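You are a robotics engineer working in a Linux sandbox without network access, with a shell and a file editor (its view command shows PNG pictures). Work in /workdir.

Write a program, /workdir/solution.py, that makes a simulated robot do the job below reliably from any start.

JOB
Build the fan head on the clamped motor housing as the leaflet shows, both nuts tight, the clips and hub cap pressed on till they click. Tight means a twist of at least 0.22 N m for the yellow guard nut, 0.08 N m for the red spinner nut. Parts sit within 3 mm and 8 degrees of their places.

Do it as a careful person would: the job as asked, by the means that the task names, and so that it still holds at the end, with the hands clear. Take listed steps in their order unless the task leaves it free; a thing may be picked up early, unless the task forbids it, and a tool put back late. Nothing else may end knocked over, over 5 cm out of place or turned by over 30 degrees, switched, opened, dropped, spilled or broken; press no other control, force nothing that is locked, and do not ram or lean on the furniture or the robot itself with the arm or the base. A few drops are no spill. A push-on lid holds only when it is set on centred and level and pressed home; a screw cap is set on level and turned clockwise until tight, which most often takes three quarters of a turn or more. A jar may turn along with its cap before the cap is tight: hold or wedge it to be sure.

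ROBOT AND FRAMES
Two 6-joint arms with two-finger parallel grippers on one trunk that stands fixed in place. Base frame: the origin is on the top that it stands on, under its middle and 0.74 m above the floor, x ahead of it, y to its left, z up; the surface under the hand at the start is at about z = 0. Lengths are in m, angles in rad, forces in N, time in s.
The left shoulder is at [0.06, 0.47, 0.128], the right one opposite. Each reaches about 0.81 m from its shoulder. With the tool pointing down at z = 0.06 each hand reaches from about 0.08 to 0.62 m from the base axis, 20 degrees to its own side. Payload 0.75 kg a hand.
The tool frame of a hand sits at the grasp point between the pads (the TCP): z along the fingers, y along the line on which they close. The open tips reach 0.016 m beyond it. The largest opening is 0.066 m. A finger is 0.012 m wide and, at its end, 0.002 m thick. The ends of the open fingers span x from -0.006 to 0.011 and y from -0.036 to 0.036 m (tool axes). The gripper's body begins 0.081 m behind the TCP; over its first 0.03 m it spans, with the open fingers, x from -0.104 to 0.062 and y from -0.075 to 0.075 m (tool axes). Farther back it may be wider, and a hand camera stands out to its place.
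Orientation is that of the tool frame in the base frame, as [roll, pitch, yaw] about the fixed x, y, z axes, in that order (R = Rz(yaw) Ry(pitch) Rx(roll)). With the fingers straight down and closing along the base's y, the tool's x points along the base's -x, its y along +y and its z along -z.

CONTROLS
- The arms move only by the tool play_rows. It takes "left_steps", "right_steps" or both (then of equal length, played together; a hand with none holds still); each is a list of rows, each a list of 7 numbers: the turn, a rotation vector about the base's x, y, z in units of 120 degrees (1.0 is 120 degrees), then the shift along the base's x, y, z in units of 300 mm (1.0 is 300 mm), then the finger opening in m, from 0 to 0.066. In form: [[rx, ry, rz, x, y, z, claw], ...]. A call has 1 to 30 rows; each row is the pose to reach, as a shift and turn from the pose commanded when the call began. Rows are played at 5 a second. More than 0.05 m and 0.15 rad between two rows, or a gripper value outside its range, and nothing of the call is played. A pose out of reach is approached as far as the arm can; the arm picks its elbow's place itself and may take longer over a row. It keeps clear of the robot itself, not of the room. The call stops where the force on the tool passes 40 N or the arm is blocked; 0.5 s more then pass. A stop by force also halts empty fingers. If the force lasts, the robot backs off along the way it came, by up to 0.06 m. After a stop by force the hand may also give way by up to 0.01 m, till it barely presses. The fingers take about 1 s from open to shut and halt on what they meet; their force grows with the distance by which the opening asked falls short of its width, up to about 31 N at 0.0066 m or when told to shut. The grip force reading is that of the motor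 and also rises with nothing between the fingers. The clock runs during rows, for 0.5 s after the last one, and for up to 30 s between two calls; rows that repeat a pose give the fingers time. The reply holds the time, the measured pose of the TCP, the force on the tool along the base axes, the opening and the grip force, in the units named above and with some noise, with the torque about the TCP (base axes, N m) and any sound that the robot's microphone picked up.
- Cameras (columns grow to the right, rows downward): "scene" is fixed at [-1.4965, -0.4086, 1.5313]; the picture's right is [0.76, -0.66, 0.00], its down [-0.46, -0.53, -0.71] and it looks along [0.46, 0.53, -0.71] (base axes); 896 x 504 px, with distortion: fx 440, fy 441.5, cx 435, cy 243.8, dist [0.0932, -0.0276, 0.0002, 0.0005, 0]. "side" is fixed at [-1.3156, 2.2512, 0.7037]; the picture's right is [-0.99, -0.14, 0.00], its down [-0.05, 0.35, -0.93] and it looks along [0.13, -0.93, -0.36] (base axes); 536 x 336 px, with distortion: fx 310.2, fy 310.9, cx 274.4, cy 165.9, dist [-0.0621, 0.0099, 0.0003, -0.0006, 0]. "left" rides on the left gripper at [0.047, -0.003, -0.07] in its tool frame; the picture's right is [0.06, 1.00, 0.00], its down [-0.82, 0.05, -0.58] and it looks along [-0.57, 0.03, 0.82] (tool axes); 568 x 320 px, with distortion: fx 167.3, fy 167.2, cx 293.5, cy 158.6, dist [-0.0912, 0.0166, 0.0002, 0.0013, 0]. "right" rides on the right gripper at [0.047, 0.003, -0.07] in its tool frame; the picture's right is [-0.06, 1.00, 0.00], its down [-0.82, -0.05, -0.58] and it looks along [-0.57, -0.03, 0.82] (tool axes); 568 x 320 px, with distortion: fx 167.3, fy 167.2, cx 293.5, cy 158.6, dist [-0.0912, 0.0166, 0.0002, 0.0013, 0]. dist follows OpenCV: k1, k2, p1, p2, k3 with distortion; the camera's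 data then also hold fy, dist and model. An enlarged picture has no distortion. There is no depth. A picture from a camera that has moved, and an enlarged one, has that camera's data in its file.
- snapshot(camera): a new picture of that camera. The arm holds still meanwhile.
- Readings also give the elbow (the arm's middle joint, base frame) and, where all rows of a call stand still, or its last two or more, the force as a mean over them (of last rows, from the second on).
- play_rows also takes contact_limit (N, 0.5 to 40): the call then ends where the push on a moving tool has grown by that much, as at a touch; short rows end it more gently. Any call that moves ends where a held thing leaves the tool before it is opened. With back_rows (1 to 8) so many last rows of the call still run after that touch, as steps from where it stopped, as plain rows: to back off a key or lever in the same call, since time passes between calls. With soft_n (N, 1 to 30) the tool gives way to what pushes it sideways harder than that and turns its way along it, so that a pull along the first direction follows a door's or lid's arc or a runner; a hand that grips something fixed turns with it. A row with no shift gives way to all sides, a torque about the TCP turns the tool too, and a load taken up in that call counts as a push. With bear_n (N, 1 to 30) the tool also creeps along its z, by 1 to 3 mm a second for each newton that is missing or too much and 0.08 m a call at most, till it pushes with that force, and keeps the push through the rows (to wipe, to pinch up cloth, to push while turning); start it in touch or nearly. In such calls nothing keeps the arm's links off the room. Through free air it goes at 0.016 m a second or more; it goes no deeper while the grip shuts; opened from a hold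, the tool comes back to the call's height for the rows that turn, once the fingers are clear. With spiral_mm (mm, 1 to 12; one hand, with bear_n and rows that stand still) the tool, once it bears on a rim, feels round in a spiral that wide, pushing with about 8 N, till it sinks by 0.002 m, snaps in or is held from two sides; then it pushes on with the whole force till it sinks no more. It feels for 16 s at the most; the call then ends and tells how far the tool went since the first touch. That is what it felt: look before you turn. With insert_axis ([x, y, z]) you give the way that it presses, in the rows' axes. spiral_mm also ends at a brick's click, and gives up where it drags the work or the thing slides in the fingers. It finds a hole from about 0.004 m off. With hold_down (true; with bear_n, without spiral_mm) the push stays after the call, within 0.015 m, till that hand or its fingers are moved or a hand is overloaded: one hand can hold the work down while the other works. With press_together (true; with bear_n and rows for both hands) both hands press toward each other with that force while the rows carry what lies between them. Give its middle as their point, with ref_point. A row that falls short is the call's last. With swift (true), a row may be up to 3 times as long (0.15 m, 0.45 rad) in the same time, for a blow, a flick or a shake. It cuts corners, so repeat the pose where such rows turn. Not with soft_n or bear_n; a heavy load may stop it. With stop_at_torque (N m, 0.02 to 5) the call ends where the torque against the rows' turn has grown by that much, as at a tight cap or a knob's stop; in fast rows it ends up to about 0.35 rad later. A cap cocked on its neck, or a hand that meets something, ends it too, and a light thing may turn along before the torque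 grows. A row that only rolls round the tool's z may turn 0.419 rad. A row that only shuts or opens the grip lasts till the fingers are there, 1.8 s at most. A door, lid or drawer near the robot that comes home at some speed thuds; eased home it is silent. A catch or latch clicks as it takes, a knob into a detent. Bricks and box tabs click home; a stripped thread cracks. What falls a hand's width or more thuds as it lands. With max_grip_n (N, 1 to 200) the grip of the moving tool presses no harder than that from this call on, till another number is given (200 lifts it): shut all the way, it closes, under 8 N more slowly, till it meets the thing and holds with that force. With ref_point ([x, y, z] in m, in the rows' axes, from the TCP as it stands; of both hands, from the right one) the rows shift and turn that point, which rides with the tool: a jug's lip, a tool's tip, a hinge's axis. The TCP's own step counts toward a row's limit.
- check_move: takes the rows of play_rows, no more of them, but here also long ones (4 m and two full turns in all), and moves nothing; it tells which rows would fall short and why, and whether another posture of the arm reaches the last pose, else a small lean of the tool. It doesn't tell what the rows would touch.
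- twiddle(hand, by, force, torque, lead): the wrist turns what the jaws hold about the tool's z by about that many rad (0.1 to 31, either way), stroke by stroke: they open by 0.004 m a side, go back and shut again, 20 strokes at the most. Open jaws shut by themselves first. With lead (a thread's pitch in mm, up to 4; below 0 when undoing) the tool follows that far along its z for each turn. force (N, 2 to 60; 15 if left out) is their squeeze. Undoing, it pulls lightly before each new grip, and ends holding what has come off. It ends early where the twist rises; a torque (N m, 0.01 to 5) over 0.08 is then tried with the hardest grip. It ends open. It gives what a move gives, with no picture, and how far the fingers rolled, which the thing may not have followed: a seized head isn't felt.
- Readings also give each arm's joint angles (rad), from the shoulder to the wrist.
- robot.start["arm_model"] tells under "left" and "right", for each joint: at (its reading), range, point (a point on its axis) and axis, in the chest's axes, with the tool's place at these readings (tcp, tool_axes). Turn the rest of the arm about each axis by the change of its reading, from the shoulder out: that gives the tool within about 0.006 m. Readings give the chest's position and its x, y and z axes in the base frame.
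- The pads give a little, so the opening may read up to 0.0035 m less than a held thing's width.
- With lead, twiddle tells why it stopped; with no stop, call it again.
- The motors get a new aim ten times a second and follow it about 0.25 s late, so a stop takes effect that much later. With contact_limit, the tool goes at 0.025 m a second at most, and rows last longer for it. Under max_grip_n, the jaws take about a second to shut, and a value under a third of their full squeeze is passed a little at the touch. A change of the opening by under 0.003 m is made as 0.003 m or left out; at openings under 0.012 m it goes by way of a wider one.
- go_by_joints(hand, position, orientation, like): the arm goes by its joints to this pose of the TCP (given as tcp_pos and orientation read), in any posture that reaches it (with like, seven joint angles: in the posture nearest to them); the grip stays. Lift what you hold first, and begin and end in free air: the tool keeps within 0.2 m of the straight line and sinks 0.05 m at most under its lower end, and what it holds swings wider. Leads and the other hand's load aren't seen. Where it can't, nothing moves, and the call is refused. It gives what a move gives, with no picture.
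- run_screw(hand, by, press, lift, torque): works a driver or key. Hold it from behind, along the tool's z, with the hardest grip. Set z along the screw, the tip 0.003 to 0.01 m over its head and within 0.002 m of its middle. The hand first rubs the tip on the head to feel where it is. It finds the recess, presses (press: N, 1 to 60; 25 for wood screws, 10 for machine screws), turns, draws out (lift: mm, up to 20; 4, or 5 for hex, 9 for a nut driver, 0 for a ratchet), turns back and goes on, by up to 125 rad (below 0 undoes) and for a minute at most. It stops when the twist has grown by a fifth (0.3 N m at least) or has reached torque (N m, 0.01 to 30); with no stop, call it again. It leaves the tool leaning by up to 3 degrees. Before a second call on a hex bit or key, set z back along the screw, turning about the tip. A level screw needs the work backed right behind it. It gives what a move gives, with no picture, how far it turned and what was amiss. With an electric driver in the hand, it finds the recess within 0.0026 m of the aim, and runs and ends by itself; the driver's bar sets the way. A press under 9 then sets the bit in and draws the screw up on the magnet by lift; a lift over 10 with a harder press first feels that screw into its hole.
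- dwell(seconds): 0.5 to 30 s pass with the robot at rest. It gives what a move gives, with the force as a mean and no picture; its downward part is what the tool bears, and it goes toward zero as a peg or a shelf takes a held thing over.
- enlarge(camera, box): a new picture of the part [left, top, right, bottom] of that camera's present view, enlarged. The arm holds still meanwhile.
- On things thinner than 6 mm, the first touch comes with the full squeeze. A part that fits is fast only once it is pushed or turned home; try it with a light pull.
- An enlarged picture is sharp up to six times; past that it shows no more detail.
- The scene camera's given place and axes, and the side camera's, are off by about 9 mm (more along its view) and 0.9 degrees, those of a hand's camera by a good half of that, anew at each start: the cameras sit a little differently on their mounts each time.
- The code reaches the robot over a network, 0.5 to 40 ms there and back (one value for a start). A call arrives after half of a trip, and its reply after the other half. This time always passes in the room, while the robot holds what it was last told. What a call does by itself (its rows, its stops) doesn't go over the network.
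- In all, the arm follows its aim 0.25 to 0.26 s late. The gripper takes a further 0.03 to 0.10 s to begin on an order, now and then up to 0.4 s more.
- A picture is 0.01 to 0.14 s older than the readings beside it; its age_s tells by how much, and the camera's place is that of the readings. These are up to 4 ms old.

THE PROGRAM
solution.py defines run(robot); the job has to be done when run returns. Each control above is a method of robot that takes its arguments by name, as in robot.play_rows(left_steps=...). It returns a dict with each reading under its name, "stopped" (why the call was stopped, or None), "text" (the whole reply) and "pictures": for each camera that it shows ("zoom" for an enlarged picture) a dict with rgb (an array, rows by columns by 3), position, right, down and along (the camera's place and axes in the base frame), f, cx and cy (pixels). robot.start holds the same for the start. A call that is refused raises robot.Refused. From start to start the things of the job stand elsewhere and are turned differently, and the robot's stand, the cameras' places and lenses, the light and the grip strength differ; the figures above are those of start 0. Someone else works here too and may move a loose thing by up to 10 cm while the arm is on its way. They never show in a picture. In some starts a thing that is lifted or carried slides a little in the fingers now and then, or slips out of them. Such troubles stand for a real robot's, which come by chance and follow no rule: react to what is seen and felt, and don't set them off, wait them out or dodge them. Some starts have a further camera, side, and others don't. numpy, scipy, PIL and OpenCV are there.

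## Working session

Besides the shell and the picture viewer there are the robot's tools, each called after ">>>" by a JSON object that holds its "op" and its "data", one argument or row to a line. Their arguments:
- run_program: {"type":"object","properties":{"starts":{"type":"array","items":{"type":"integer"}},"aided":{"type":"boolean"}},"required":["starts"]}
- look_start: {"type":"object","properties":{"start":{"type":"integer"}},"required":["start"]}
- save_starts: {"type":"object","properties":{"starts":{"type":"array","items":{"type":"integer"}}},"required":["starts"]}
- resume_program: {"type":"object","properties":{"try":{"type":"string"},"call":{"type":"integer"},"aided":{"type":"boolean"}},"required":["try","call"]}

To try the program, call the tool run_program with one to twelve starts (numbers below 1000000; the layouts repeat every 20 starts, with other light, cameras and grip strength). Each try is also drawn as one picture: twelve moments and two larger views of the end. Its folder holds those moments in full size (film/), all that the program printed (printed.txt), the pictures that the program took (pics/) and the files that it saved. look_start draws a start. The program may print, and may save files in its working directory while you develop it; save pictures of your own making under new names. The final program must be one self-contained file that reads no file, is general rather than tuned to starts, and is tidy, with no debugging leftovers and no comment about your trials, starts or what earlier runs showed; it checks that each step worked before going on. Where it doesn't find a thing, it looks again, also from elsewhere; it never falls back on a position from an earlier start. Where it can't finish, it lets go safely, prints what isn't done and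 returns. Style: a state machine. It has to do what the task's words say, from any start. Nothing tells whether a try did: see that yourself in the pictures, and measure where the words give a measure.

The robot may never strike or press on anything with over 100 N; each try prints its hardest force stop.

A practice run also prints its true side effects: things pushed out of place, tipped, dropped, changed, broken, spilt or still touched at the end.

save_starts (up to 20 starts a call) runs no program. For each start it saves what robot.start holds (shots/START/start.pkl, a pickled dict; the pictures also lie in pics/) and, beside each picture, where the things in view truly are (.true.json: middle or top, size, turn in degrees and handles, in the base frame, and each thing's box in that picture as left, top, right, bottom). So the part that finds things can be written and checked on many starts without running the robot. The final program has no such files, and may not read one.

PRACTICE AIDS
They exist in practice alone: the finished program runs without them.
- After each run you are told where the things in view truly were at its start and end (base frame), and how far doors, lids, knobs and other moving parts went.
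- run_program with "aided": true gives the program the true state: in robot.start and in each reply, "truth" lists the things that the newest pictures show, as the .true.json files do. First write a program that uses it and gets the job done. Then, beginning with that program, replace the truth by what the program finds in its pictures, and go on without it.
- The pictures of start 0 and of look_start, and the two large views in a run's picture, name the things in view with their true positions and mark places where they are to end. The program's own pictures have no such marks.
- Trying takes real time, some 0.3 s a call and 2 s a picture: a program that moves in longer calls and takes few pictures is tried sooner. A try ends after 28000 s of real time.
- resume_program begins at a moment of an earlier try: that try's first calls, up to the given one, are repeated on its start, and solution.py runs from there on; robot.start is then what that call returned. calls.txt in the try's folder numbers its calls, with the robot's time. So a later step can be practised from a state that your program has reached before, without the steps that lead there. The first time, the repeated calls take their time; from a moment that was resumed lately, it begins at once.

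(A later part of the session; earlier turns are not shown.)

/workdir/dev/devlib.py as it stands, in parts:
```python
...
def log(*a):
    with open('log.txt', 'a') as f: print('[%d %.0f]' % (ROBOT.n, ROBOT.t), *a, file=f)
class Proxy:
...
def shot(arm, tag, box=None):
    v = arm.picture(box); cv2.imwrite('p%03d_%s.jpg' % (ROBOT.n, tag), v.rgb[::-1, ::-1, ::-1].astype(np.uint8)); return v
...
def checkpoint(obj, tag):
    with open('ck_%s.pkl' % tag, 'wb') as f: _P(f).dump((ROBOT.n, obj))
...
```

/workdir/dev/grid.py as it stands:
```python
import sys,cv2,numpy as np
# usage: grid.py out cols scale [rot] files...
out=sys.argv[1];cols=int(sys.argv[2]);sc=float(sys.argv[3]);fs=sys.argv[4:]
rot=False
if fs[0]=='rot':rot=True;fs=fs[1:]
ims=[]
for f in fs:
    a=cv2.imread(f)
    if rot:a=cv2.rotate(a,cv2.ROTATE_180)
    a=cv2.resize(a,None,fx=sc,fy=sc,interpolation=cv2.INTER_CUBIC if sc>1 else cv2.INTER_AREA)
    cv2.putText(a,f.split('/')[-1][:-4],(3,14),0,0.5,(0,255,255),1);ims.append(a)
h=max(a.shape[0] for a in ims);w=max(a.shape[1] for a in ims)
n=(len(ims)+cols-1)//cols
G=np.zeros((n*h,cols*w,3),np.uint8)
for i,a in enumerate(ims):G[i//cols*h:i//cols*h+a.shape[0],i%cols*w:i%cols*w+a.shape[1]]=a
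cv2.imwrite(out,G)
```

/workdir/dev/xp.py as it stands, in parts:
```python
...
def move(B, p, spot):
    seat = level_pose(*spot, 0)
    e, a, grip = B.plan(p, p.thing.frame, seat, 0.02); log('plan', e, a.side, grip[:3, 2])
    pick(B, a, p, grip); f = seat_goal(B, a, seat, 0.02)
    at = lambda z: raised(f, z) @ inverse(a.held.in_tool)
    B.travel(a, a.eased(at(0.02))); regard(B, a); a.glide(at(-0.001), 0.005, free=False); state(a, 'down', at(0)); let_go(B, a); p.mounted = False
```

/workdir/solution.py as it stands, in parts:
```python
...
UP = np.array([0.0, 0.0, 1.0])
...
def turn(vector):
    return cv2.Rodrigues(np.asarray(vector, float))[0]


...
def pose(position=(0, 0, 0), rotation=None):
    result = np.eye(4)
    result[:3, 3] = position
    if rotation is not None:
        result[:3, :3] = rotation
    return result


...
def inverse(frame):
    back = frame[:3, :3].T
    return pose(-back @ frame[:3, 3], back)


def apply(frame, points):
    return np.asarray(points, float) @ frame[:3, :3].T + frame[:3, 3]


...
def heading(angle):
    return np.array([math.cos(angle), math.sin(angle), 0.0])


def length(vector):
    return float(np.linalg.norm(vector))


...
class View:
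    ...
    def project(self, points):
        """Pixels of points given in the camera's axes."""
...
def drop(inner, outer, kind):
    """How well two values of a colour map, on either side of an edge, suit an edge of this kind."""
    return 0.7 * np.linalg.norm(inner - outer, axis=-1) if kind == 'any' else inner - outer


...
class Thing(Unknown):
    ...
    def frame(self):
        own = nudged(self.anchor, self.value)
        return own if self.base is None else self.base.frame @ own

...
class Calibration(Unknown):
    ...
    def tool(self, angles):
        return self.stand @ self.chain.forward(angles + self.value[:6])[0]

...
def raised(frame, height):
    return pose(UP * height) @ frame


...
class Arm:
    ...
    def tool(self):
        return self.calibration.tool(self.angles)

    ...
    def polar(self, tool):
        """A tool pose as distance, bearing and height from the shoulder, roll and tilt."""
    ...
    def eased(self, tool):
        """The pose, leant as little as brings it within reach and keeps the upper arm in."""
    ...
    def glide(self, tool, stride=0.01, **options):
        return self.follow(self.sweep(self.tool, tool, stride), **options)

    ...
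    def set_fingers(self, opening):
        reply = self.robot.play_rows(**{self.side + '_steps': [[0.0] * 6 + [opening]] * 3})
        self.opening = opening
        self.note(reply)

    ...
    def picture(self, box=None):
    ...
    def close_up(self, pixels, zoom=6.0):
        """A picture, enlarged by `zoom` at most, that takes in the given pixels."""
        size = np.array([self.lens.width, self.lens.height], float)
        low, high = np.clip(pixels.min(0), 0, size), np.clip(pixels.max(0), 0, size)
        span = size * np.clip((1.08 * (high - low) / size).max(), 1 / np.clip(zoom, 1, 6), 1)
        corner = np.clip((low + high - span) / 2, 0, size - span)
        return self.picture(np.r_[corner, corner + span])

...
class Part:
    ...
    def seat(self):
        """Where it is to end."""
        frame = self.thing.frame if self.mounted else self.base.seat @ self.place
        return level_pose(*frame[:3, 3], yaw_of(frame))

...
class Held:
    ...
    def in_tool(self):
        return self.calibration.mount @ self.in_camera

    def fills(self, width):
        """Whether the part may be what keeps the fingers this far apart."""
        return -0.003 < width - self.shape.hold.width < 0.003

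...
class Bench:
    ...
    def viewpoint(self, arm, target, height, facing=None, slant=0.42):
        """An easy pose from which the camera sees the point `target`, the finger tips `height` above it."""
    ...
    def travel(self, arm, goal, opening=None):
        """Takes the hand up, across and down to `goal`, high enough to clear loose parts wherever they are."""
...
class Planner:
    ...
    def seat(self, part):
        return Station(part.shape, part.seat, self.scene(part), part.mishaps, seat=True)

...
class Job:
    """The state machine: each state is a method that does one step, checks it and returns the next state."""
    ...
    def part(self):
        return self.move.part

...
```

View /tmp/g.jpg

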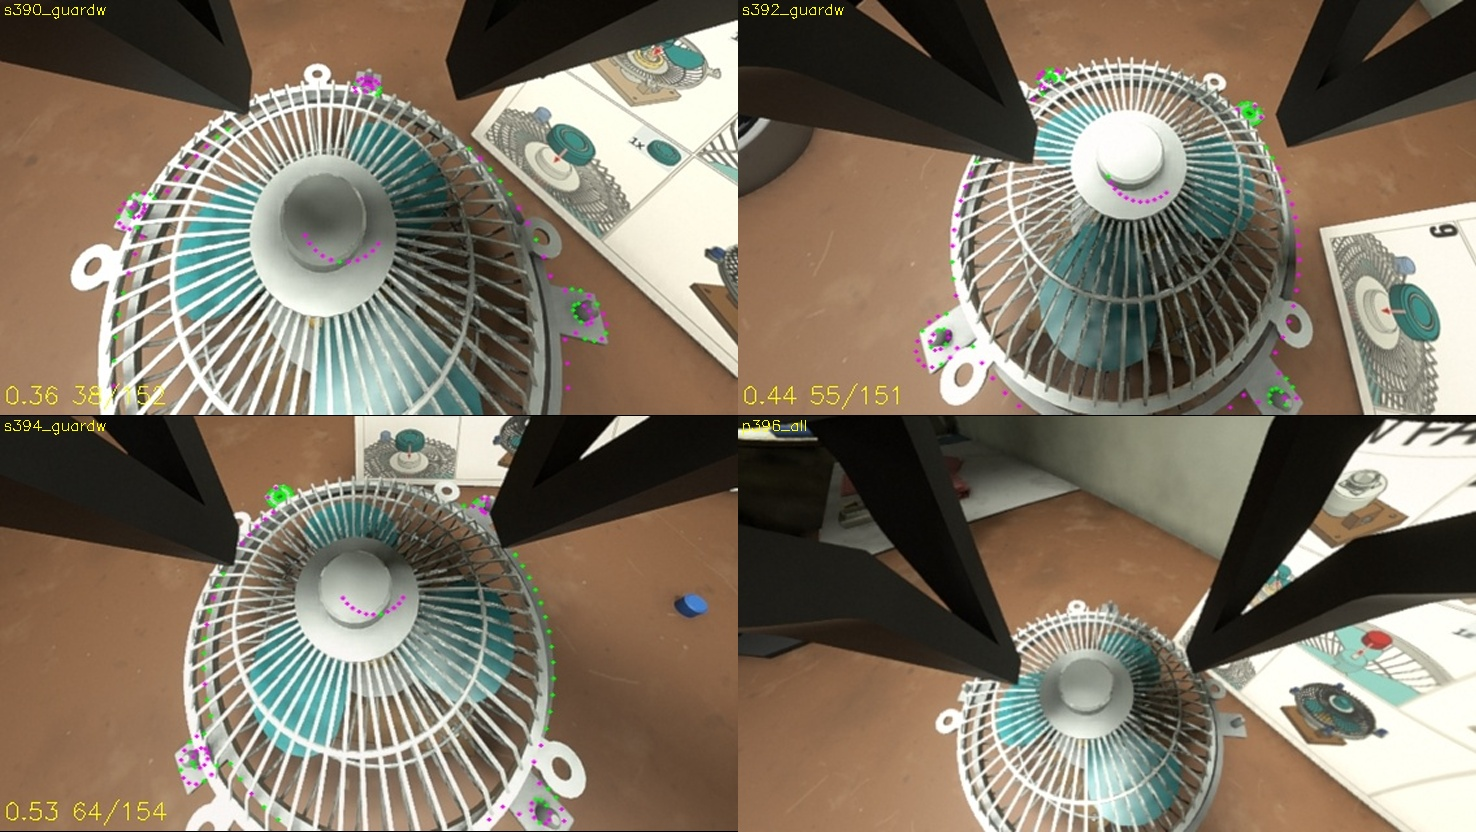

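```bash
cd /workdir; cat > dev/drop.py <<'E'

# ---- practice drops: the fingers open somewhere along the carry
DROP = dict(armed=None, todo=None)
def _plan_drops():
    rng = np.random.default_rng(int(abs(ROBOT.start['left_tcp_pos'][0]) * 1e4) + int(abs(ROBOT.start['right_tcp_pos'][1]) * 1e4) * 7 + int(ROBOT.start['pictures']['left']['f'] * 100) + DROP_SEED)
    DROP['rng'] = rng
    DROP['todo'] = list(DROP_SETS[rng.integers(len(DROP_SETS))])
_carry = Job.carry
def _dcarry(j):
    if DROP['todo'] is None: _plan_drops()
    if j.move.station.seat and j.part.shape.name in DROP['todo']:
        DROP['todo'].remove(j.part.shape.name)
        way = length((j.arm.tool @ j.arm.held.in_tool - j.part.seat)[:2, 3])
        DROP['armed'] = (j, min(DROP['rng'].uniform(*DROP_RANGE[j.part.shape.name]), way - 0.01))
    return _carry(j)
_dcarry.__name__ = 'carry'; Job.carry = _dcarry
_pget = Proxy.__getattr__
def _dget(s, name):
    call = _pget(s, name)
    if name != 'play_rows' or not DROP['armed']: return call
    def dcall(**k):
        j, dist = DROP['armed']; arm = j.arm; key = arm.side + '_steps'
        if key not in k or not arm.held: return call(**k)
        rows = k[key]; off = arm.tool[:3, 3] - arm.commanded[:3, 3]
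        ds = [length((apply(pose(arm.commanded[:3, 3] + off * [0, 0, 1] + np.array(r[3:6]) * 0.3, turn(np.array(r[:3]) * 2 * math.pi / 3) @ arm.commanded[:3, :3]), arm.held.in_tool[:3, 3]) - j.part.seat[:3, 3])[:2]) for r in rows]
        hit = [i for i, d in enumerate(ds) if d < dist]
        if not hit and len(rows) >= 20: return call(**k)
        i = hit[0] if hit else len(rows) - 1
        DROP['armed'] = None; wide = min(0.066, arm.width + 0.012)
        rows = [list(r) for r in (rows + [rows[-1]] * 3)[:i + 3]]
        for r in rows[max(i - 1, 0):]: r[6] = wide
        call(**{key: rows})
        r = dict(call(**{key: [[0.0] * 6 + [0.0]] * 3})); r['stopped'] = 'practice drop'
        log('DROP', j.part.shape.name, 'at %.0f mm' % (ds[i] * 1e3), 'row', i, len(ds))
        return r
    return dcall
Proxy.__getattr__ = _dget
if DROP_ONLY_LOOK:
    def _look_only(j):
        arm = j.arm; frame = arm.tool @ arm.held.in_tool if arm.held else None
        if frame is None or arm.held.fills(arm.width): return _recover(j)
        arm.held = None; arm.set_fingers(arm.OPEN); arm.glide(arm.eased(raised(arm.tool, 0.04)))
        target = frame[:3, 3] * [1, 1, 0] + UP * 0.05; views = []
        for swing in (0.0, 1.5, -1.5):
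            j.bench.travel(arm, j.bench.viewpoint(arm, target, 0.19, arm.polar(pose(target))[1] + swing, slant=0.2), arm.OPEN)
            whole = shot(arm, 'fall')
            ring = np.array([target + heading(a) * 0.16 for a in np.arange(0, 6.3, 0.5)])
            near = arm.close_up(whole.project(apply(inverse(whole.camera), ring)))
            px = whole.project(apply(inverse(whole.camera), target)); zoom = arm.picture(np.r_[px - [95, 53.5], px + [95, 53.5]])
            for v in (whole, near, zoom): v.rgb = v.rgb.astype(np.uint8); v.maps = {}
            views.append((whole, near, zoom))
        checkpoint((j, frame, views), 'fall')
        return None
    _recover = Job.recover; _look_only.__name__ = 'recover'; Job.recover = _look_only
E
cat > dev/mkd.sh <<'E'
# usage: mkd.sh sets only_look seed [checkpoint]
cd /workdir; (cat src/*.py dev/devlib.py dev/x4.py; echo "RESUME = '$4'"
echo "M, R, T, F = 'fan motor', 'grey rear guard', 'teal rotor', 'white front guard'"
echo "DROP_SETS, DROP_ONLY_LOOK, DROP_SEED = $1, $2, $3"
echo "DROP_RANGE = {M: (0.0, 0.2), R: (0.0, 0.17), T: (0.0, 0.17), F: (0.0, 0.2)}"
cat dev/drop.py) > solution.py; python3 -c "import solution"
E
sh dev/mkd.sh "[[M],[R]]" True 0
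```

```text
(no output)
```

>>> {"op": "run_program", "data": {
  "starts": [20,21,22,23,24,25,26,27,28,29,30,31]
}}

```text
start 20: the program ran to its end; ended at 102 s after 91 calls; force stops 0; side effects: none; picture: runs/048_start20/film.png
truly, at the start (base frame, m): fan motor middle [0.172, 0.04, 0.039], turned -120.0 degrees; grey rear guard middle [0.197, 0.201, 0.022], turned -83.0 degrees; teal rotor middle [0.411, 0.19, 0.01], turned -17.0 degrees; white front guard middle [0.16, -0.195, 0.026], turned -71.0 degrees; yellow guard nut middle [0.415, 0.37, 0.007], turned -16.0 degrees; red spinner nut middle [0.337, -0.046, 0.008], turned 29.0 degrees; teal hub cap middle [0.432, -0.279, 0.007], turned 96.0 degrees; blue guard clip middle [0.391, -0.005, 0.007], turned -27.0 degrees; blue guard clip middle [0.453, -0.337, 0.007], turned -107.0 degrees; blue guard clip middle [0.349, -0.168, 0.007], turned -59.0 degrees; blue guard clip middle [0.432, -0.156, 0.007], turned -179.0 degrees; leaflet middle [0.584, -0.14, 0.133], turned -90.0 degrees
truly, at the end (base frame, m): fan motor middle [0.171, 0.04, 0.039], turned -120.0 degrees; grey rear guard middle [0.197, 0.201, 0.022], turned -83.0 degrees; teal rotor middle [0.411, 0.19, 0.01], turned -17.0 degrees; white front guard middle [0.16, -0.195, 0.026], turned -71.0 degrees; yellow guard nut middle [0.415, 0.37, 0.007], turned -16.0 degrees; red spinner nut middle [0.337, -0.046, 0.008], turned 29.0 degrees; teal hub cap middle [0.432, -0.279, 0.007], turned 96.0 degrees; blue guard clip middle [0.391, -0.005, 0.007], turned -27.0 degrees; blue guard clip middle [0.349, -0.168, 0.007], turned -59.0 degrees; blue guard clip middle [0.432, -0.156, 0.007], turned -179.0 degrees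; leaflet middle [0.584, -0.14, 0.133], turned -90.0 degrees
carry: the right arm was stopped on its way

start 21: the program ran to its end; ended at 193 s after 143 calls; force stops 0; side effects: none; picture: runs/048_start21/film.png
truly, at the start (base frame, m): fan motor middle [0.221, -0.032, 0.039], turned 127.0 degrees; grey rear guard middle [0.24, 0.143, 0.022], turned -76.0 degrees; teal rotor middle [0.569, 0.231, 0.01], turned -126.0 degrees; white front guard middle [0.359, -0.245, 0.026], turned -91.0 degrees; yellow guard nut middle [0.181, 0.32, 0.007], turned -59.0 degrees; red spinner nut middle [0.401, -0.033, 0.008], turned -134.0 degrees; teal hub cap middle [0.205, -0.397, 0.007], turned -150.0 degrees; blue guard clip middle [0.216, -0.16, 0.007], turned 131.0 degrees; blue guard clip middle [0.453, -0.113, 0.007], turned 19.0 degrees; blue guard clip middle [0.495, -0.226, 0.007], turned -46.0 degrees; blue guard clip middle [0.336, -0.436, 0.007], turned -74.0 degrees; leaflet middle [0.634, -0.14, 0.133], turned -90.0 degrees
truly, at the end (base frame, m): fan motor middle [0.31, -0.02, 0.087], turned 90.0 degrees; grey rear guard middle [0.263, 0.14, 0.022], turned -85.0 degrees; teal rotor middle [0.569, 0.231, 0.01], turned -126.0 degrees; white front guard middle [0.359, -0.245, 0.026], turned -91.0 degrees; yellow guard nut middle [0.181, 0.32, 0.007], turned -59.0 degrees; red spinner nut middle [0.097, -0.124, 0.008], turned -60.0 degrees; teal hub cap middle [0.205, -0.397, 0.007], turned -150.0 degrees; blue guard clip middle [0.216, -0.16, 0.007], turned 131.0 degrees; blue guard clip middle [0.453, -0.113, 0.007], turned 19.0 degrees; blue guard clip middle [0.495, -0.226, 0.007], turned -46.0 degrees; blue guard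 clip middle [0.336, -0.436, 0.007], turned -74.0 degrees; leaflet middle [0.634, -0.14, 0.133], turned -90.0 degrees
carry: the left arm was stopped on its way

start 22: the program ran to its end; ended at 208 s after 166 calls; force stops 0; side effects: none; picture: runs/048_start22/film.png
truly, at the start (base frame, m): fan motor middle [0.288, 0.03, 0.039], turned -92.0 degrees; grey rear guard middle [0.325, 0.212, 0.022], turned -80.0 degrees; teal rotor middle [0.568, 0.205, 0.01], turned -68.0 degrees; white front guard middle [0.24, -0.183, 0.026], turned -105.0 degrees; yellow guard nut middle [0.383, 0.406, 0.007], turned 177.0 degrees; red spinner nut middle [0.475, 0.024, 0.008], turned 63.0 degrees; teal hub cap middle [0.249, -0.384, 0.007], turned 146.0 degrees; blue guard clip middle [0.27, 0.071, 0.007], turned 153.0 degrees; blue guard clip middle [0.375, -0.337, 0.007], turned -163.0 degrees; blue guard clip middle [0.441, -0.107, 0.007], turned 149.0 degrees; blue guard clip middle [0.37, -0.442, 0.007], turned 129.0 degrees; leaflet middle [0.631, -0.196, 0.133], turned -88.0 degrees
truly, at the end (base frame, m): fan motor middle [0.246, -0.005, 0.011], turned -13.0 degrees; grey rear guard middle [0.325, 0.212, 0.022], turned -80.0 degrees; teal rotor middle [0.568, 0.205, 0.01], turned -68.0 degrees; white front guard middle [0.24, -0.183, 0.026], turned -105.0 degrees; yellow guard nut middle [0.383, 0.406, 0.007], turned 177.0 degrees; red spinner nut middle [0.475, 0.024, 0.008], turned 63.0 degrees; teal hub cap middle [0.249, -0.384, 0.007], turned 146.0 degrees; blue guard clip middle [0.27, 0.071, 0.007], turned 153.0 degrees; blue guard clip middle [0.375, -0.337, 0.007], turned -163.0 degrees; blue guard clip middle [0.441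, -0.107, 0.007], turned 149.0 degrees; blue guard clip middle [0.37, -0.442, 0.007], turned 129.0 degrees; leaflet middle [0.631, -0.196, 0.133], turned -88.0 degrees
carry: the right arm was stopped on its way
recover: -1.24170468166254 is not a number from 0 to 320
choose: not found: fan motor
EXC tate = state()
  File "solution.py", line 2301, in _look_only
    arm = j.arm; frame = arm.tool @ arm.held.in_tool if arm.held else None
          ^^^^^
  File "solution.py", line 1860, in arm
    return self.move.arm
           ^^^^^^^^^^^^^
AttributeError: 'NoneType' object has no attribute 'arm'

start 23: the program ran to its end; ended at 194 s after 134 calls; force stops 0; side effects: none; picture: runs/048_start23/film.png
truly, at the start (base frame, m): fan motor middle [0.353, 0.388, 0.039], turned 150.0 degrees; grey rear guard middle [0.198, 0.183, 0.022], turned -85.0 degrees; teal rotor middle [0.416, 0.208, 0.01], turned -64.0 degrees; white front guard middle [0.213, -0.157, 0.026], turned 158.0 degrees; yellow guard nut middle [0.507, 0.358, 0.007], turned 177.0 degrees; red spinner nut middle [0.489, 0.03, 0.008], turned -97.0 degrees; teal hub cap middle [0.424, -0.381, 0.007], turned 108.0 degrees; blue guard clip middle [0.41, -0.084, 0.007], turned 87.0 degrees; blue guard clip middle [0.392, -0.161, 0.007], turned 151.0 degrees; blue guard clip middle [0.218, 0.048, 0.007], turned -102.0 degrees; blue guard clip middle [0.456, -0.129, 0.007], turned -9.0 degrees; leaflet middle [0.634, -0.09, 0.133], turned -90.0 degrees
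truly, at the end (base frame, m): fan motor middle [0.31, 0.03, 0.087], turned 90.0 degrees; grey rear guard middle [0.224, 0.189, 0.022], turned -97.0 degrees; teal rotor middle [0.416, 0.208, 0.01], turned -64.0 degrees; white front guard middle [0.213, -0.157, 0.026], turned 158.0 degrees; yellow guard nut middle [0.507, 0.358, 0.007], turned 177.0 degrees; red spinner nut middle [0.489, 0.03, 0.008], turned -97.0 degrees; teal hub cap middle [0.424, -0.381, 0.007], turned 108.0 degrees; blue guard clip middle [0.41, -0.084, 0.007], turned 87.0 degrees; blue guard clip middle [0.392, -0.161, 0.007], turned 151.0 degrees; blue guard clip middle [0.386, -0.279, 0.007], turned 105.0 degrees; blue guard clip middle [0.456, -0.129, 0.007], turned -9.0 degrees; leaflet middle [0.634, -0.09, 0.133], turned -90.0 degrees
carry: the left arm was stopped on its way

start 24: the program ran to its end; ended at 469 s after 277 calls; force stops 0; side effects: none; picture: runs/048_start24/film.png
truly, at the start (base frame, m): fan motor middle [0.462, -0.025, 0.039], turned 42.0 degrees; grey rear guard middle [0.214, 0.227, 0.022], turned -33.0 degrees; teal rotor middle [0.541, 0.232, 0.01], turned 170.0 degrees; white front guard middle [0.218, -0.223, 0.026], turned -162.0 degrees; yellow guard nut middle [0.436, 0.392, 0.007], turned -71.0 degrees; red spinner nut middle [0.448, -0.292, 0.008], turned 6.0 degrees; teal hub cap middle [0.489, -0.399, 0.007], turned 29.0 degrees; blue guard clip middle [0.189, 0.045, 0.007], turned 2.0 degrees; blue guard clip middle [0.298, -0.055, 0.007], turned 24.0 degrees; blue guard clip middle [0.416, 0.08, 0.007], turned -32.0 degrees; blue guard clip middle [0.36, -0.385, 0.007], turned -150.0 degrees; leaflet middle [0.634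, -0.09, 0.133], turned -90.0 degrees
truly, at the end (base frame, m): fan motor middle [0.31, 0.03, 0.087], turned 89.0 degrees; grey rear guard middle [0.31, 0.029, 0.092], turned -90.0 degrees; teal rotor middle [0.347, 0.041, 0.099], turned 126.0 degrees; white front guard middle [0.218, -0.223, 0.026], turned -162.0 degrees; yellow guard nut middle [0.31, 0.03, 0.081], turned -145.0 degrees; red spinner nut middle [0.448, -0.292, 0.008], turned 6.0 degrees; teal hub cap middle [0.489, -0.399, 0.007], turned 29.0 degrees; blue guard clip middle [0.412, -0.201, 0.007], turned -35.0 degrees; blue guard clip middle [0.131, -0.037, 0.007], turned -143.0 degrees; blue guard clip middle [0.36, -0.385, 0.007], turned -150.0 degrees; leaflet middle [0.634, -0.09, 0.133], turned -90.0 degrees
carry: the right arm was stopped on its way
recover: -23.24811123809073 is not a number from 0 to 320
carry: the left arm was stopped on its way

start 25: the program ran to its end; ended at 219 s after 158 calls; force stops 0; side effects: none; picture: runs/048_start25/film.png
truly, at the start (base frame, m): fan motor middle [0.38, 0.286, 0.039], turned -108.0 degrees; grey rear guard middle [0.206, 0.245, 0.022], turned -71.0 degrees; teal rotor middle [0.536, 0.348, 0.01], turned -6.0 degrees; white front guard middle [0.329, -0.136, 0.026], turned -79.0 degrees; yellow guard nut middle [0.401, 0.183, 0.007], turned -46.0 degrees; red spinner nut middle [0.381, 0.023, 0.008], turned -96.0 degrees; teal hub cap middle [0.419, -0.382, 0.007], turned 97.0 degrees; blue guard clip middle [0.341, 0.041, 0.007], turned 23.0 degrees; blue guard clip middle [0.403, -0.322, 0.007], turned -4.0 degrees; leaflet middle [0.58, -0.06, 0.133], turned -89.0 degrees
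truly, at the end (base frame, m): fan motor middle [0.26, 0.03, 0.087], turned -90.0 degrees; grey rear guard middle [0.222, 0.21, 0.022], turned -69.0 degrees; teal rotor middle [0.536, 0.348, 0.01], turned -6.0 degrees; white front guard middle [0.329, -0.136, 0.026], turned -79.0 degrees; yellow guard nut middle [0.401, 0.183, 0.007], turned -46.0 degrees; red spinner nut middle [0.381, 0.023, 0.008], turned -96.0 degrees; teal hub cap middle [0.419, -0.382, 0.007], turned 97.0 degrees; blue guard clip middle [0.403, -0.322, 0.007], turned -4.0 degrees; leaflet middle [0.58, -0.06, 0.133], turned -89.0 degrees
carry: the left arm was stopped on its way

start 26: the program ran to its end; ended at 105 s after 88 calls; force stops 0; side effects: none; picture: runs/048_start26/film.png
truly, at the start (base frame, m): fan motor middle [0.388, 0.262, 0.039], turned 109.0 degrees; grey rear guard middle [0.178, 0.159, 0.022], turned 0.0 degrees; teal rotor middle [0.522, 0.259, 0.01], turned -150.0 degrees; white front guard middle [0.253, -0.174, 0.026], turned 68.0 degrees; yellow guard nut middle [0.49, 0.404, 0.007], turned -171.0 degrees; red spinner nut middle [0.458, -0.158, 0.008], turned -112.0 degrees; teal hub cap middle [0.248, -0.396, 0.007], turned -152.0 degrees; blue guard clip middle [0.435, -0.005, 0.007], turned 117.0 degrees; blue guard clip middle [0.389, 0.012, 0.007], turned -105.0 degrees; blue guard clip middle [0.542, -0.334, 0.007], turned 69.0 degrees; leaflet middle [0.636, -0.089, 0.133], turned -90.0 degrees
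truly, at the end (base frame, m): fan motor middle [0.449, 0.322, 0.014], turned 23.0 degrees; grey rear guard middle [0.178, 0.159, 0.022], turned 0.0 degrees; teal rotor middle [0.522, 0.259, 0.01], turned -150.0 degrees; white front guard middle [0.253, -0.174, 0.026], turned 68.0 degrees; yellow guard nut middle [0.49, 0.404, 0.007], turned -171.0 degrees; red spinner nut middle [0.458, -0.158, 0.008], turned -112.0 degrees; teal hub cap middle [0.248, -0.396, 0.007], turned -152.0 degrees; blue guard clip middle [0.435, -0.005, 0.007], turned 117.0 degrees; blue guard clip middle [0.474, 0.064, 0.007], turned -28.0 degrees; blue guard clip middle [0.389, 0.012, 0.007], turned -105.0 degrees; blue guard clip middle [0.542, -0.334, 0.007], turned 69.0 degrees; leaflet middle [0.636, -0.089, 0.133], turned -90.0 degrees
carry: the left arm was stopped on its way

start 27: the program ran to its end; ended at 207 s after 139 calls; force stops 0; side effects: none; picture: runs/048_start27/film.png
truly, at the start (base frame, m): fan motor middle [0.29, 0.359, 0.039], turned -180.0 degrees; grey rear guard middle [0.209, 0.167, 0.022], turned -54.0 degrees; teal rotor middle [0.457, 0.248, 0.01], turned -96.0 degrees; white front guard middle [0.132, -0.203, 0.026], turned 4.0 degrees; yellow guard nut middle [0.445, 0.392, 0.007], turned -98.0 degrees; red spinner nut middle [0.493, -0.095, 0.008], turned 39.0 degrees; teal hub cap middle [0.296, -0.428, 0.007], turned -153.0 degrees; blue guard clip middle [0.487, -0.275, 0.007], turned -97.0 degrees; blue guard clip middle [0.418, -0.332, 0.007], turned 162.0 degrees; blue guard clip middle [0.372, -0.184, 0.007], turned -31.0 degrees; leaflet middle [0.634, -0.14, 0.133], turned -90.0 degrees
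truly, at the end (base frame, m): fan motor middle [0.31, -0.019, 0.087], turned -91.0 degrees; grey rear guard middle [0.435, 0.092, 0.025], turned -71.0 degrees; teal rotor middle [0.457, 0.248, 0.01], turned -96.0 degrees; white front guard middle [0.132, -0.203, 0.026], turned 4.0 degrees; yellow guard nut middle [0.445, 0.392, 0.007], turned -98.0 degrees; red spinner nut middle [0.493, -0.095, 0.008], turned 39.0 degrees; teal hub cap middle [0.296, -0.428, 0.007], turned -153.0 degrees; blue guard clip middle [0.487, -0.275, 0.007], turned -97.0 degrees; blue guard clip middle [0.418, -0.332, 0.007], turned 162.0 degrees; blue guard clip middle [0.387, -0.276, 0.007], turned 8.0 degrees; blue guard clip middle [0.372, -0.184, 0.007], turned -31.0 degrees; leaflet middle [0.634, -0.14, 0.133], turned -90.0 degrees
carry: the left arm was stopped on its way

start 28: the program ran to its end; ended at 207 s after 158 calls; force stops 0; side effects: none; picture: runs/048_start28/film.png
truly, at the start (base frame, m): fan motor middle [0.481, 0.32, 0.039], turned 31.0 degrees; grey rear guard middle [0.191, 0.078, 0.022], turned 159.0 degrees; teal rotor middle [0.554, 0.215, 0.01], turned 92.0 degrees; white front guard middle [0.282, -0.198, 0.026], turned -120.0 degrees; yellow guard nut middle [0.318, 0.33, 0.007], turned -160.0 degrees; red spinner nut middle [0.442, -0.374, 0.008], turned 125.0 degrees; teal hub cap middle [0.302, -0.368, 0.007], turned 86.0 degrees; blue guard clip middle [0.479, -0.415, 0.007], turned 85.0 degrees; blue guard clip middle [0.511, -0.263, 0.007], turned 44.0 degrees; leaflet middle [0.679, -0.174, 0.133], turned -92.0 degrees
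truly, at the end (base frame, m): fan motor middle [0.347, 0.156, 0.014], turned 40.0 degrees; grey rear guard middle [0.191, 0.078, 0.022], turned 159.0 degrees; teal rotor middle [0.554, 0.215, 0.01], turned 92.0 degrees; white front guard middle [0.282, -0.198, 0.026], turned -120.0 degrees; yellow guard nut middle [0.318, 0.33, 0.007], turned -160.0 degrees; red spinner nut middle [0.442, -0.374, 0.008], turned 125.0 degrees; teal hub cap middle [0.302, -0.368, 0.007], turned 86.0 degrees; blue guard clip middle [0.479, -0.415, 0.007], turned 85.0 degrees; blue guard clip middle [0.488, 0.016, 0.007], turned -146.0 degrees; blue guard clip middle [0.531, -0.446, 0.007], turned -147.0 degrees; leaflet middle [0.679, -0.174, 0.133], turned -92.0 degrees
carry: the left arm was stopped on its way
recover: -11.234820581452723 is not a number from 0 to 320
choose: not found: fan motor
EXC tate = state()
  File "solution.py", line 2301, in _look_only
    arm = j.arm; frame = arm.tool @ arm.held.in_tool if arm.held else None
          ^^^^^
  File "solution.py", line 1860, in arm
    return self.move.arm
           ^^^^^^^^^^^^^
AttributeError: 'NoneType' object has no attribute 'arm'

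start 29: the program ran to its end; ended at 132 s after 103 calls; force stops 0; side effects: none; picture: runs/048_start29/film.png
truly, at the start (base frame, m): fan motor middle [0.344, 0.05, 0.039], turned 173.0 degrees; grey rear guard middle [0.048, 0.168, 0.022], turned -179.0 degrees; teal rotor middle [0.473, 0.181, 0.01], turned -10.0 degrees; white front guard middle [0.159, -0.273, 0.026], turned -86.0 degrees; yellow guard nut middle [0.369, 0.422, 0.007], turned 76.0 degrees; red spinner nut middle [0.385, -0.054, 0.008], turned -4.0 degrees; teal hub cap middle [0.379, -0.373, 0.007], turned 162.0 degrees; blue guard clip middle [0.347, -0.1, 0.007], turned 98.0 degrees; blue guard clip middle [0.323, -0.136, 0.007], turned -11.0 degrees; blue guard clip middle [0.287, -0.137, 0.007], turned -120.0 degrees; blue guard clip middle [0.44, -0.272, 0.007], turned 82.0 degrees; leaflet middle [0.584, -0.14, 0.133], turned -90.0 degrees
truly, at the end (base frame, m): fan motor middle [0.336, 0.044, 0.039], turned 172.0 degrees; grey rear guard middle [0.048, 0.168, 0.022], turned -179.0 degrees; teal rotor middle [0.473, 0.181, 0.01], turned -10.0 degrees; white front guard middle [0.159, -0.273, 0.026], turned -86.0 degrees; yellow guard nut middle [0.369, 0.422, 0.007], turned 76.0 degrees; red spinner nut middle [0.385, -0.054, 0.008], turned -4.0 degrees; teal hub cap middle [0.379, -0.373, 0.007], turned 162.0 degrees; blue guard clip middle [0.347, -0.1, 0.007], turned 98.0 degrees; blue guard clip middle [0.323, -0.136, 0.007], turned -11.0 degrees; blue guard clip middle [0.287, -0.137, 0.007], turned -120.0 degrees; blue guard clip middle [0.44, -0.272, 0.007], turned 82.0 degrees; leaflet middle [0.584, -0.14, 0.133], turned -90.0 degrees
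carry: the left arm was stopped on its way

start 30: the program ran to its end; ended at 232 s after 188 calls; force stops 0; side effects: none; picture: runs/048_start30/film.png
truly, at the start (base frame, m): fan motor middle [0.49, -0.003, 0.039], turned 136.0 degrees; grey rear guard middle [0.244, 0.22, 0.022], turned -79.0 degrees; teal rotor middle [0.561, 0.224, 0.01], turned -83.0 degrees; white front guard middle [0.325, -0.198, 0.026], turned -79.0 degrees; yellow guard nut middle [0.516, 0.405, 0.007], turned 178.0 degrees; red spinner nut middle [0.438, 0.168, 0.008], turned 23.0 degrees; teal hub cap middle [0.483, -0.331, 0.007], turned 8.0 degrees; blue guard clip middle [0.44, -0.422, 0.007], turned -66.0 degrees; blue guard clip middle [0.474, -0.182, 0.007], turned -64.0 degrees; blue guard clip middle [0.414, 0.083, 0.007], turned -3.0 degrees; leaflet middle [0.634, -0.09, 0.133], turned -90.0 degrees
truly, at the end (base frame, m): fan motor middle [0.513, -0.072, 0.014], turned -168.0 degrees; grey rear guard middle [0.244, 0.22, 0.022], turned -79.0 degrees; teal rotor middle [0.561, 0.224, 0.01], turned -83.0 degrees; white front guard middle [0.325, -0.198, 0.026], turned -79.0 degrees; yellow guard nut middle [0.516, 0.405, 0.007], turned 178.0 degrees; red spinner nut middle [0.438, 0.168, 0.008], turned 23.0 degrees; teal hub cap middle [0.483, -0.331, 0.007], turned 8.0 degrees; blue guard clip middle [0.173, 0.058, 0.007], turned 81.0 degrees; blue guard clip middle [0.44, -0.422, 0.007], turned -66.0 degrees; blue guard clip middle [0.474, -0.182, 0.007], turned -64.0 degrees; blue guard clip middle [0.414, 0.083, 0.007], turned -3.0 degrees; leaflet middle [0.634, -0.09, 0.133], turned -90.0 degrees
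carry: the left arm was stopped on its way
recover: -18.029115357758144 is not a number from 0 to 320
choose: not found: fan motor
EXC tate = state()
  File "solution.py", line 2301, in _look_only
    arm = j.arm; frame = arm.tool @ arm.held.in_tool if arm.held else None
          ^^^^^
  File "solution.py", line 1860, in arm
    return self.move.arm
           ^^^^^^^^^^^^^
AttributeError: 'NoneType' object has no attribute 'arm'

start 31: the program ran to its end; ended at 172 s after 121 calls; force stops 0; side effects: none; picture: runs/048_start31/film.png
truly, at the start (base frame, m): fan motor middle [0.53, -0.084, 0.039], turned 143.0 degrees; grey rear guard middle [0.279, 0.212, 0.022], turned -10.0 degrees; teal rotor middle [0.584, 0.239, 0.01], turned 63.0 degrees; white front guard middle [0.365, -0.201, 0.026], turned 3.0 degrees; yellow guard nut middle [0.541, 0.427, 0.007], turned 150.0 degrees; red spinner nut middle [0.547, -0.003, 0.008], turned 67.0 degrees; teal hub cap middle [0.53, -0.405, 0.007], turned -147.0 degrees; blue guard clip middle [0.515, 0.089, 0.007], turned -123.0 degrees; blue guard clip middle [0.459, -0.33, 0.007], turned 117.0 degrees; blue guard clip middle [0.464, 0.031, 0.007], turned -170.0 degrees; blue guard clip middle [0.283, -0.333, 0.007], turned 106.0 degrees; leaflet middle [0.685, -0.085, 0.133], turned -90.0 degrees
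truly, at the end (base frame, m): fan motor middle [0.36, -0.019, 0.087], turned 90.0 degrees; grey rear guard middle [0.219, 0.118, 0.022], turned -1.0 degrees; teal rotor middle [0.584, 0.239, 0.01], turned 63.0 degrees; white front guard middle [0.365, -0.201, 0.026], turned 3.0 degrees; yellow guard nut middle [0.541, 0.427, 0.007], turned 150.0 degrees; red spinner nut middle [0.547, -0.003, 0.008], turned 67.0 degrees; teal hub cap middle [0.53, -0.405, 0.007], turned -147.0 degrees; blue guard clip middle [0.515, 0.089, 0.007], turned -123.0 degrees; blue guard clip middle [0.459, -0.33, 0.007], turned 117.0 degrees; blue guard clip middle [0.149, 0.0, 0.007], turned 161.0 degrees; blue guard clip middle [0.283, -0.333, 0.007], turned 106.0 degrees; leaflet middle [0.685, -0.085, 0.133], turned -90.0 degrees
carry: the left arm was stopped on its way
```

```bash
cd /workdir; grep -h "DROP\|left the tool" runs/048_*/log.txt | cut -c1-120; python3 dev/grid.py /tmp/g.jpg 3 1.0 $(for s in 22 24 26 27 28 30; do ls runs/048_start$s/p*_fall.jpg | tail -3 | head -2; done)
```

```text
[77 87] DROP fan motor at 54 mm row 8 16
[129 176] DROP grey rear guard at 63 mm row 14 22
[86 88] DROP fan motor at 62 mm row 6 14
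[120 176] DROP grey rear guard at 120 mm row 11 21
[81 90] DROP fan motor at 118 mm row 8 20
[263 452] REPLY play_rows stopped in row 19 (left hand): the held thing left the tool; the commanded pose is now the mea
[144 201] DROP grey rear guard at 103 mm row 11 23
[74 88] DROP fan motor at 131 mm row 9 19
[125 189] DROP grey rear guard at 6 mm row 19 25
[80 94] DROP fan motor at 63 mm row 2 11
[89 114] DROP fan motor at 79 mm row 9 23
[105 118] DROP fan motor at 161 mm row 7 19
[107 154] DROP grey rear guard at 122 mm row 13 23
```

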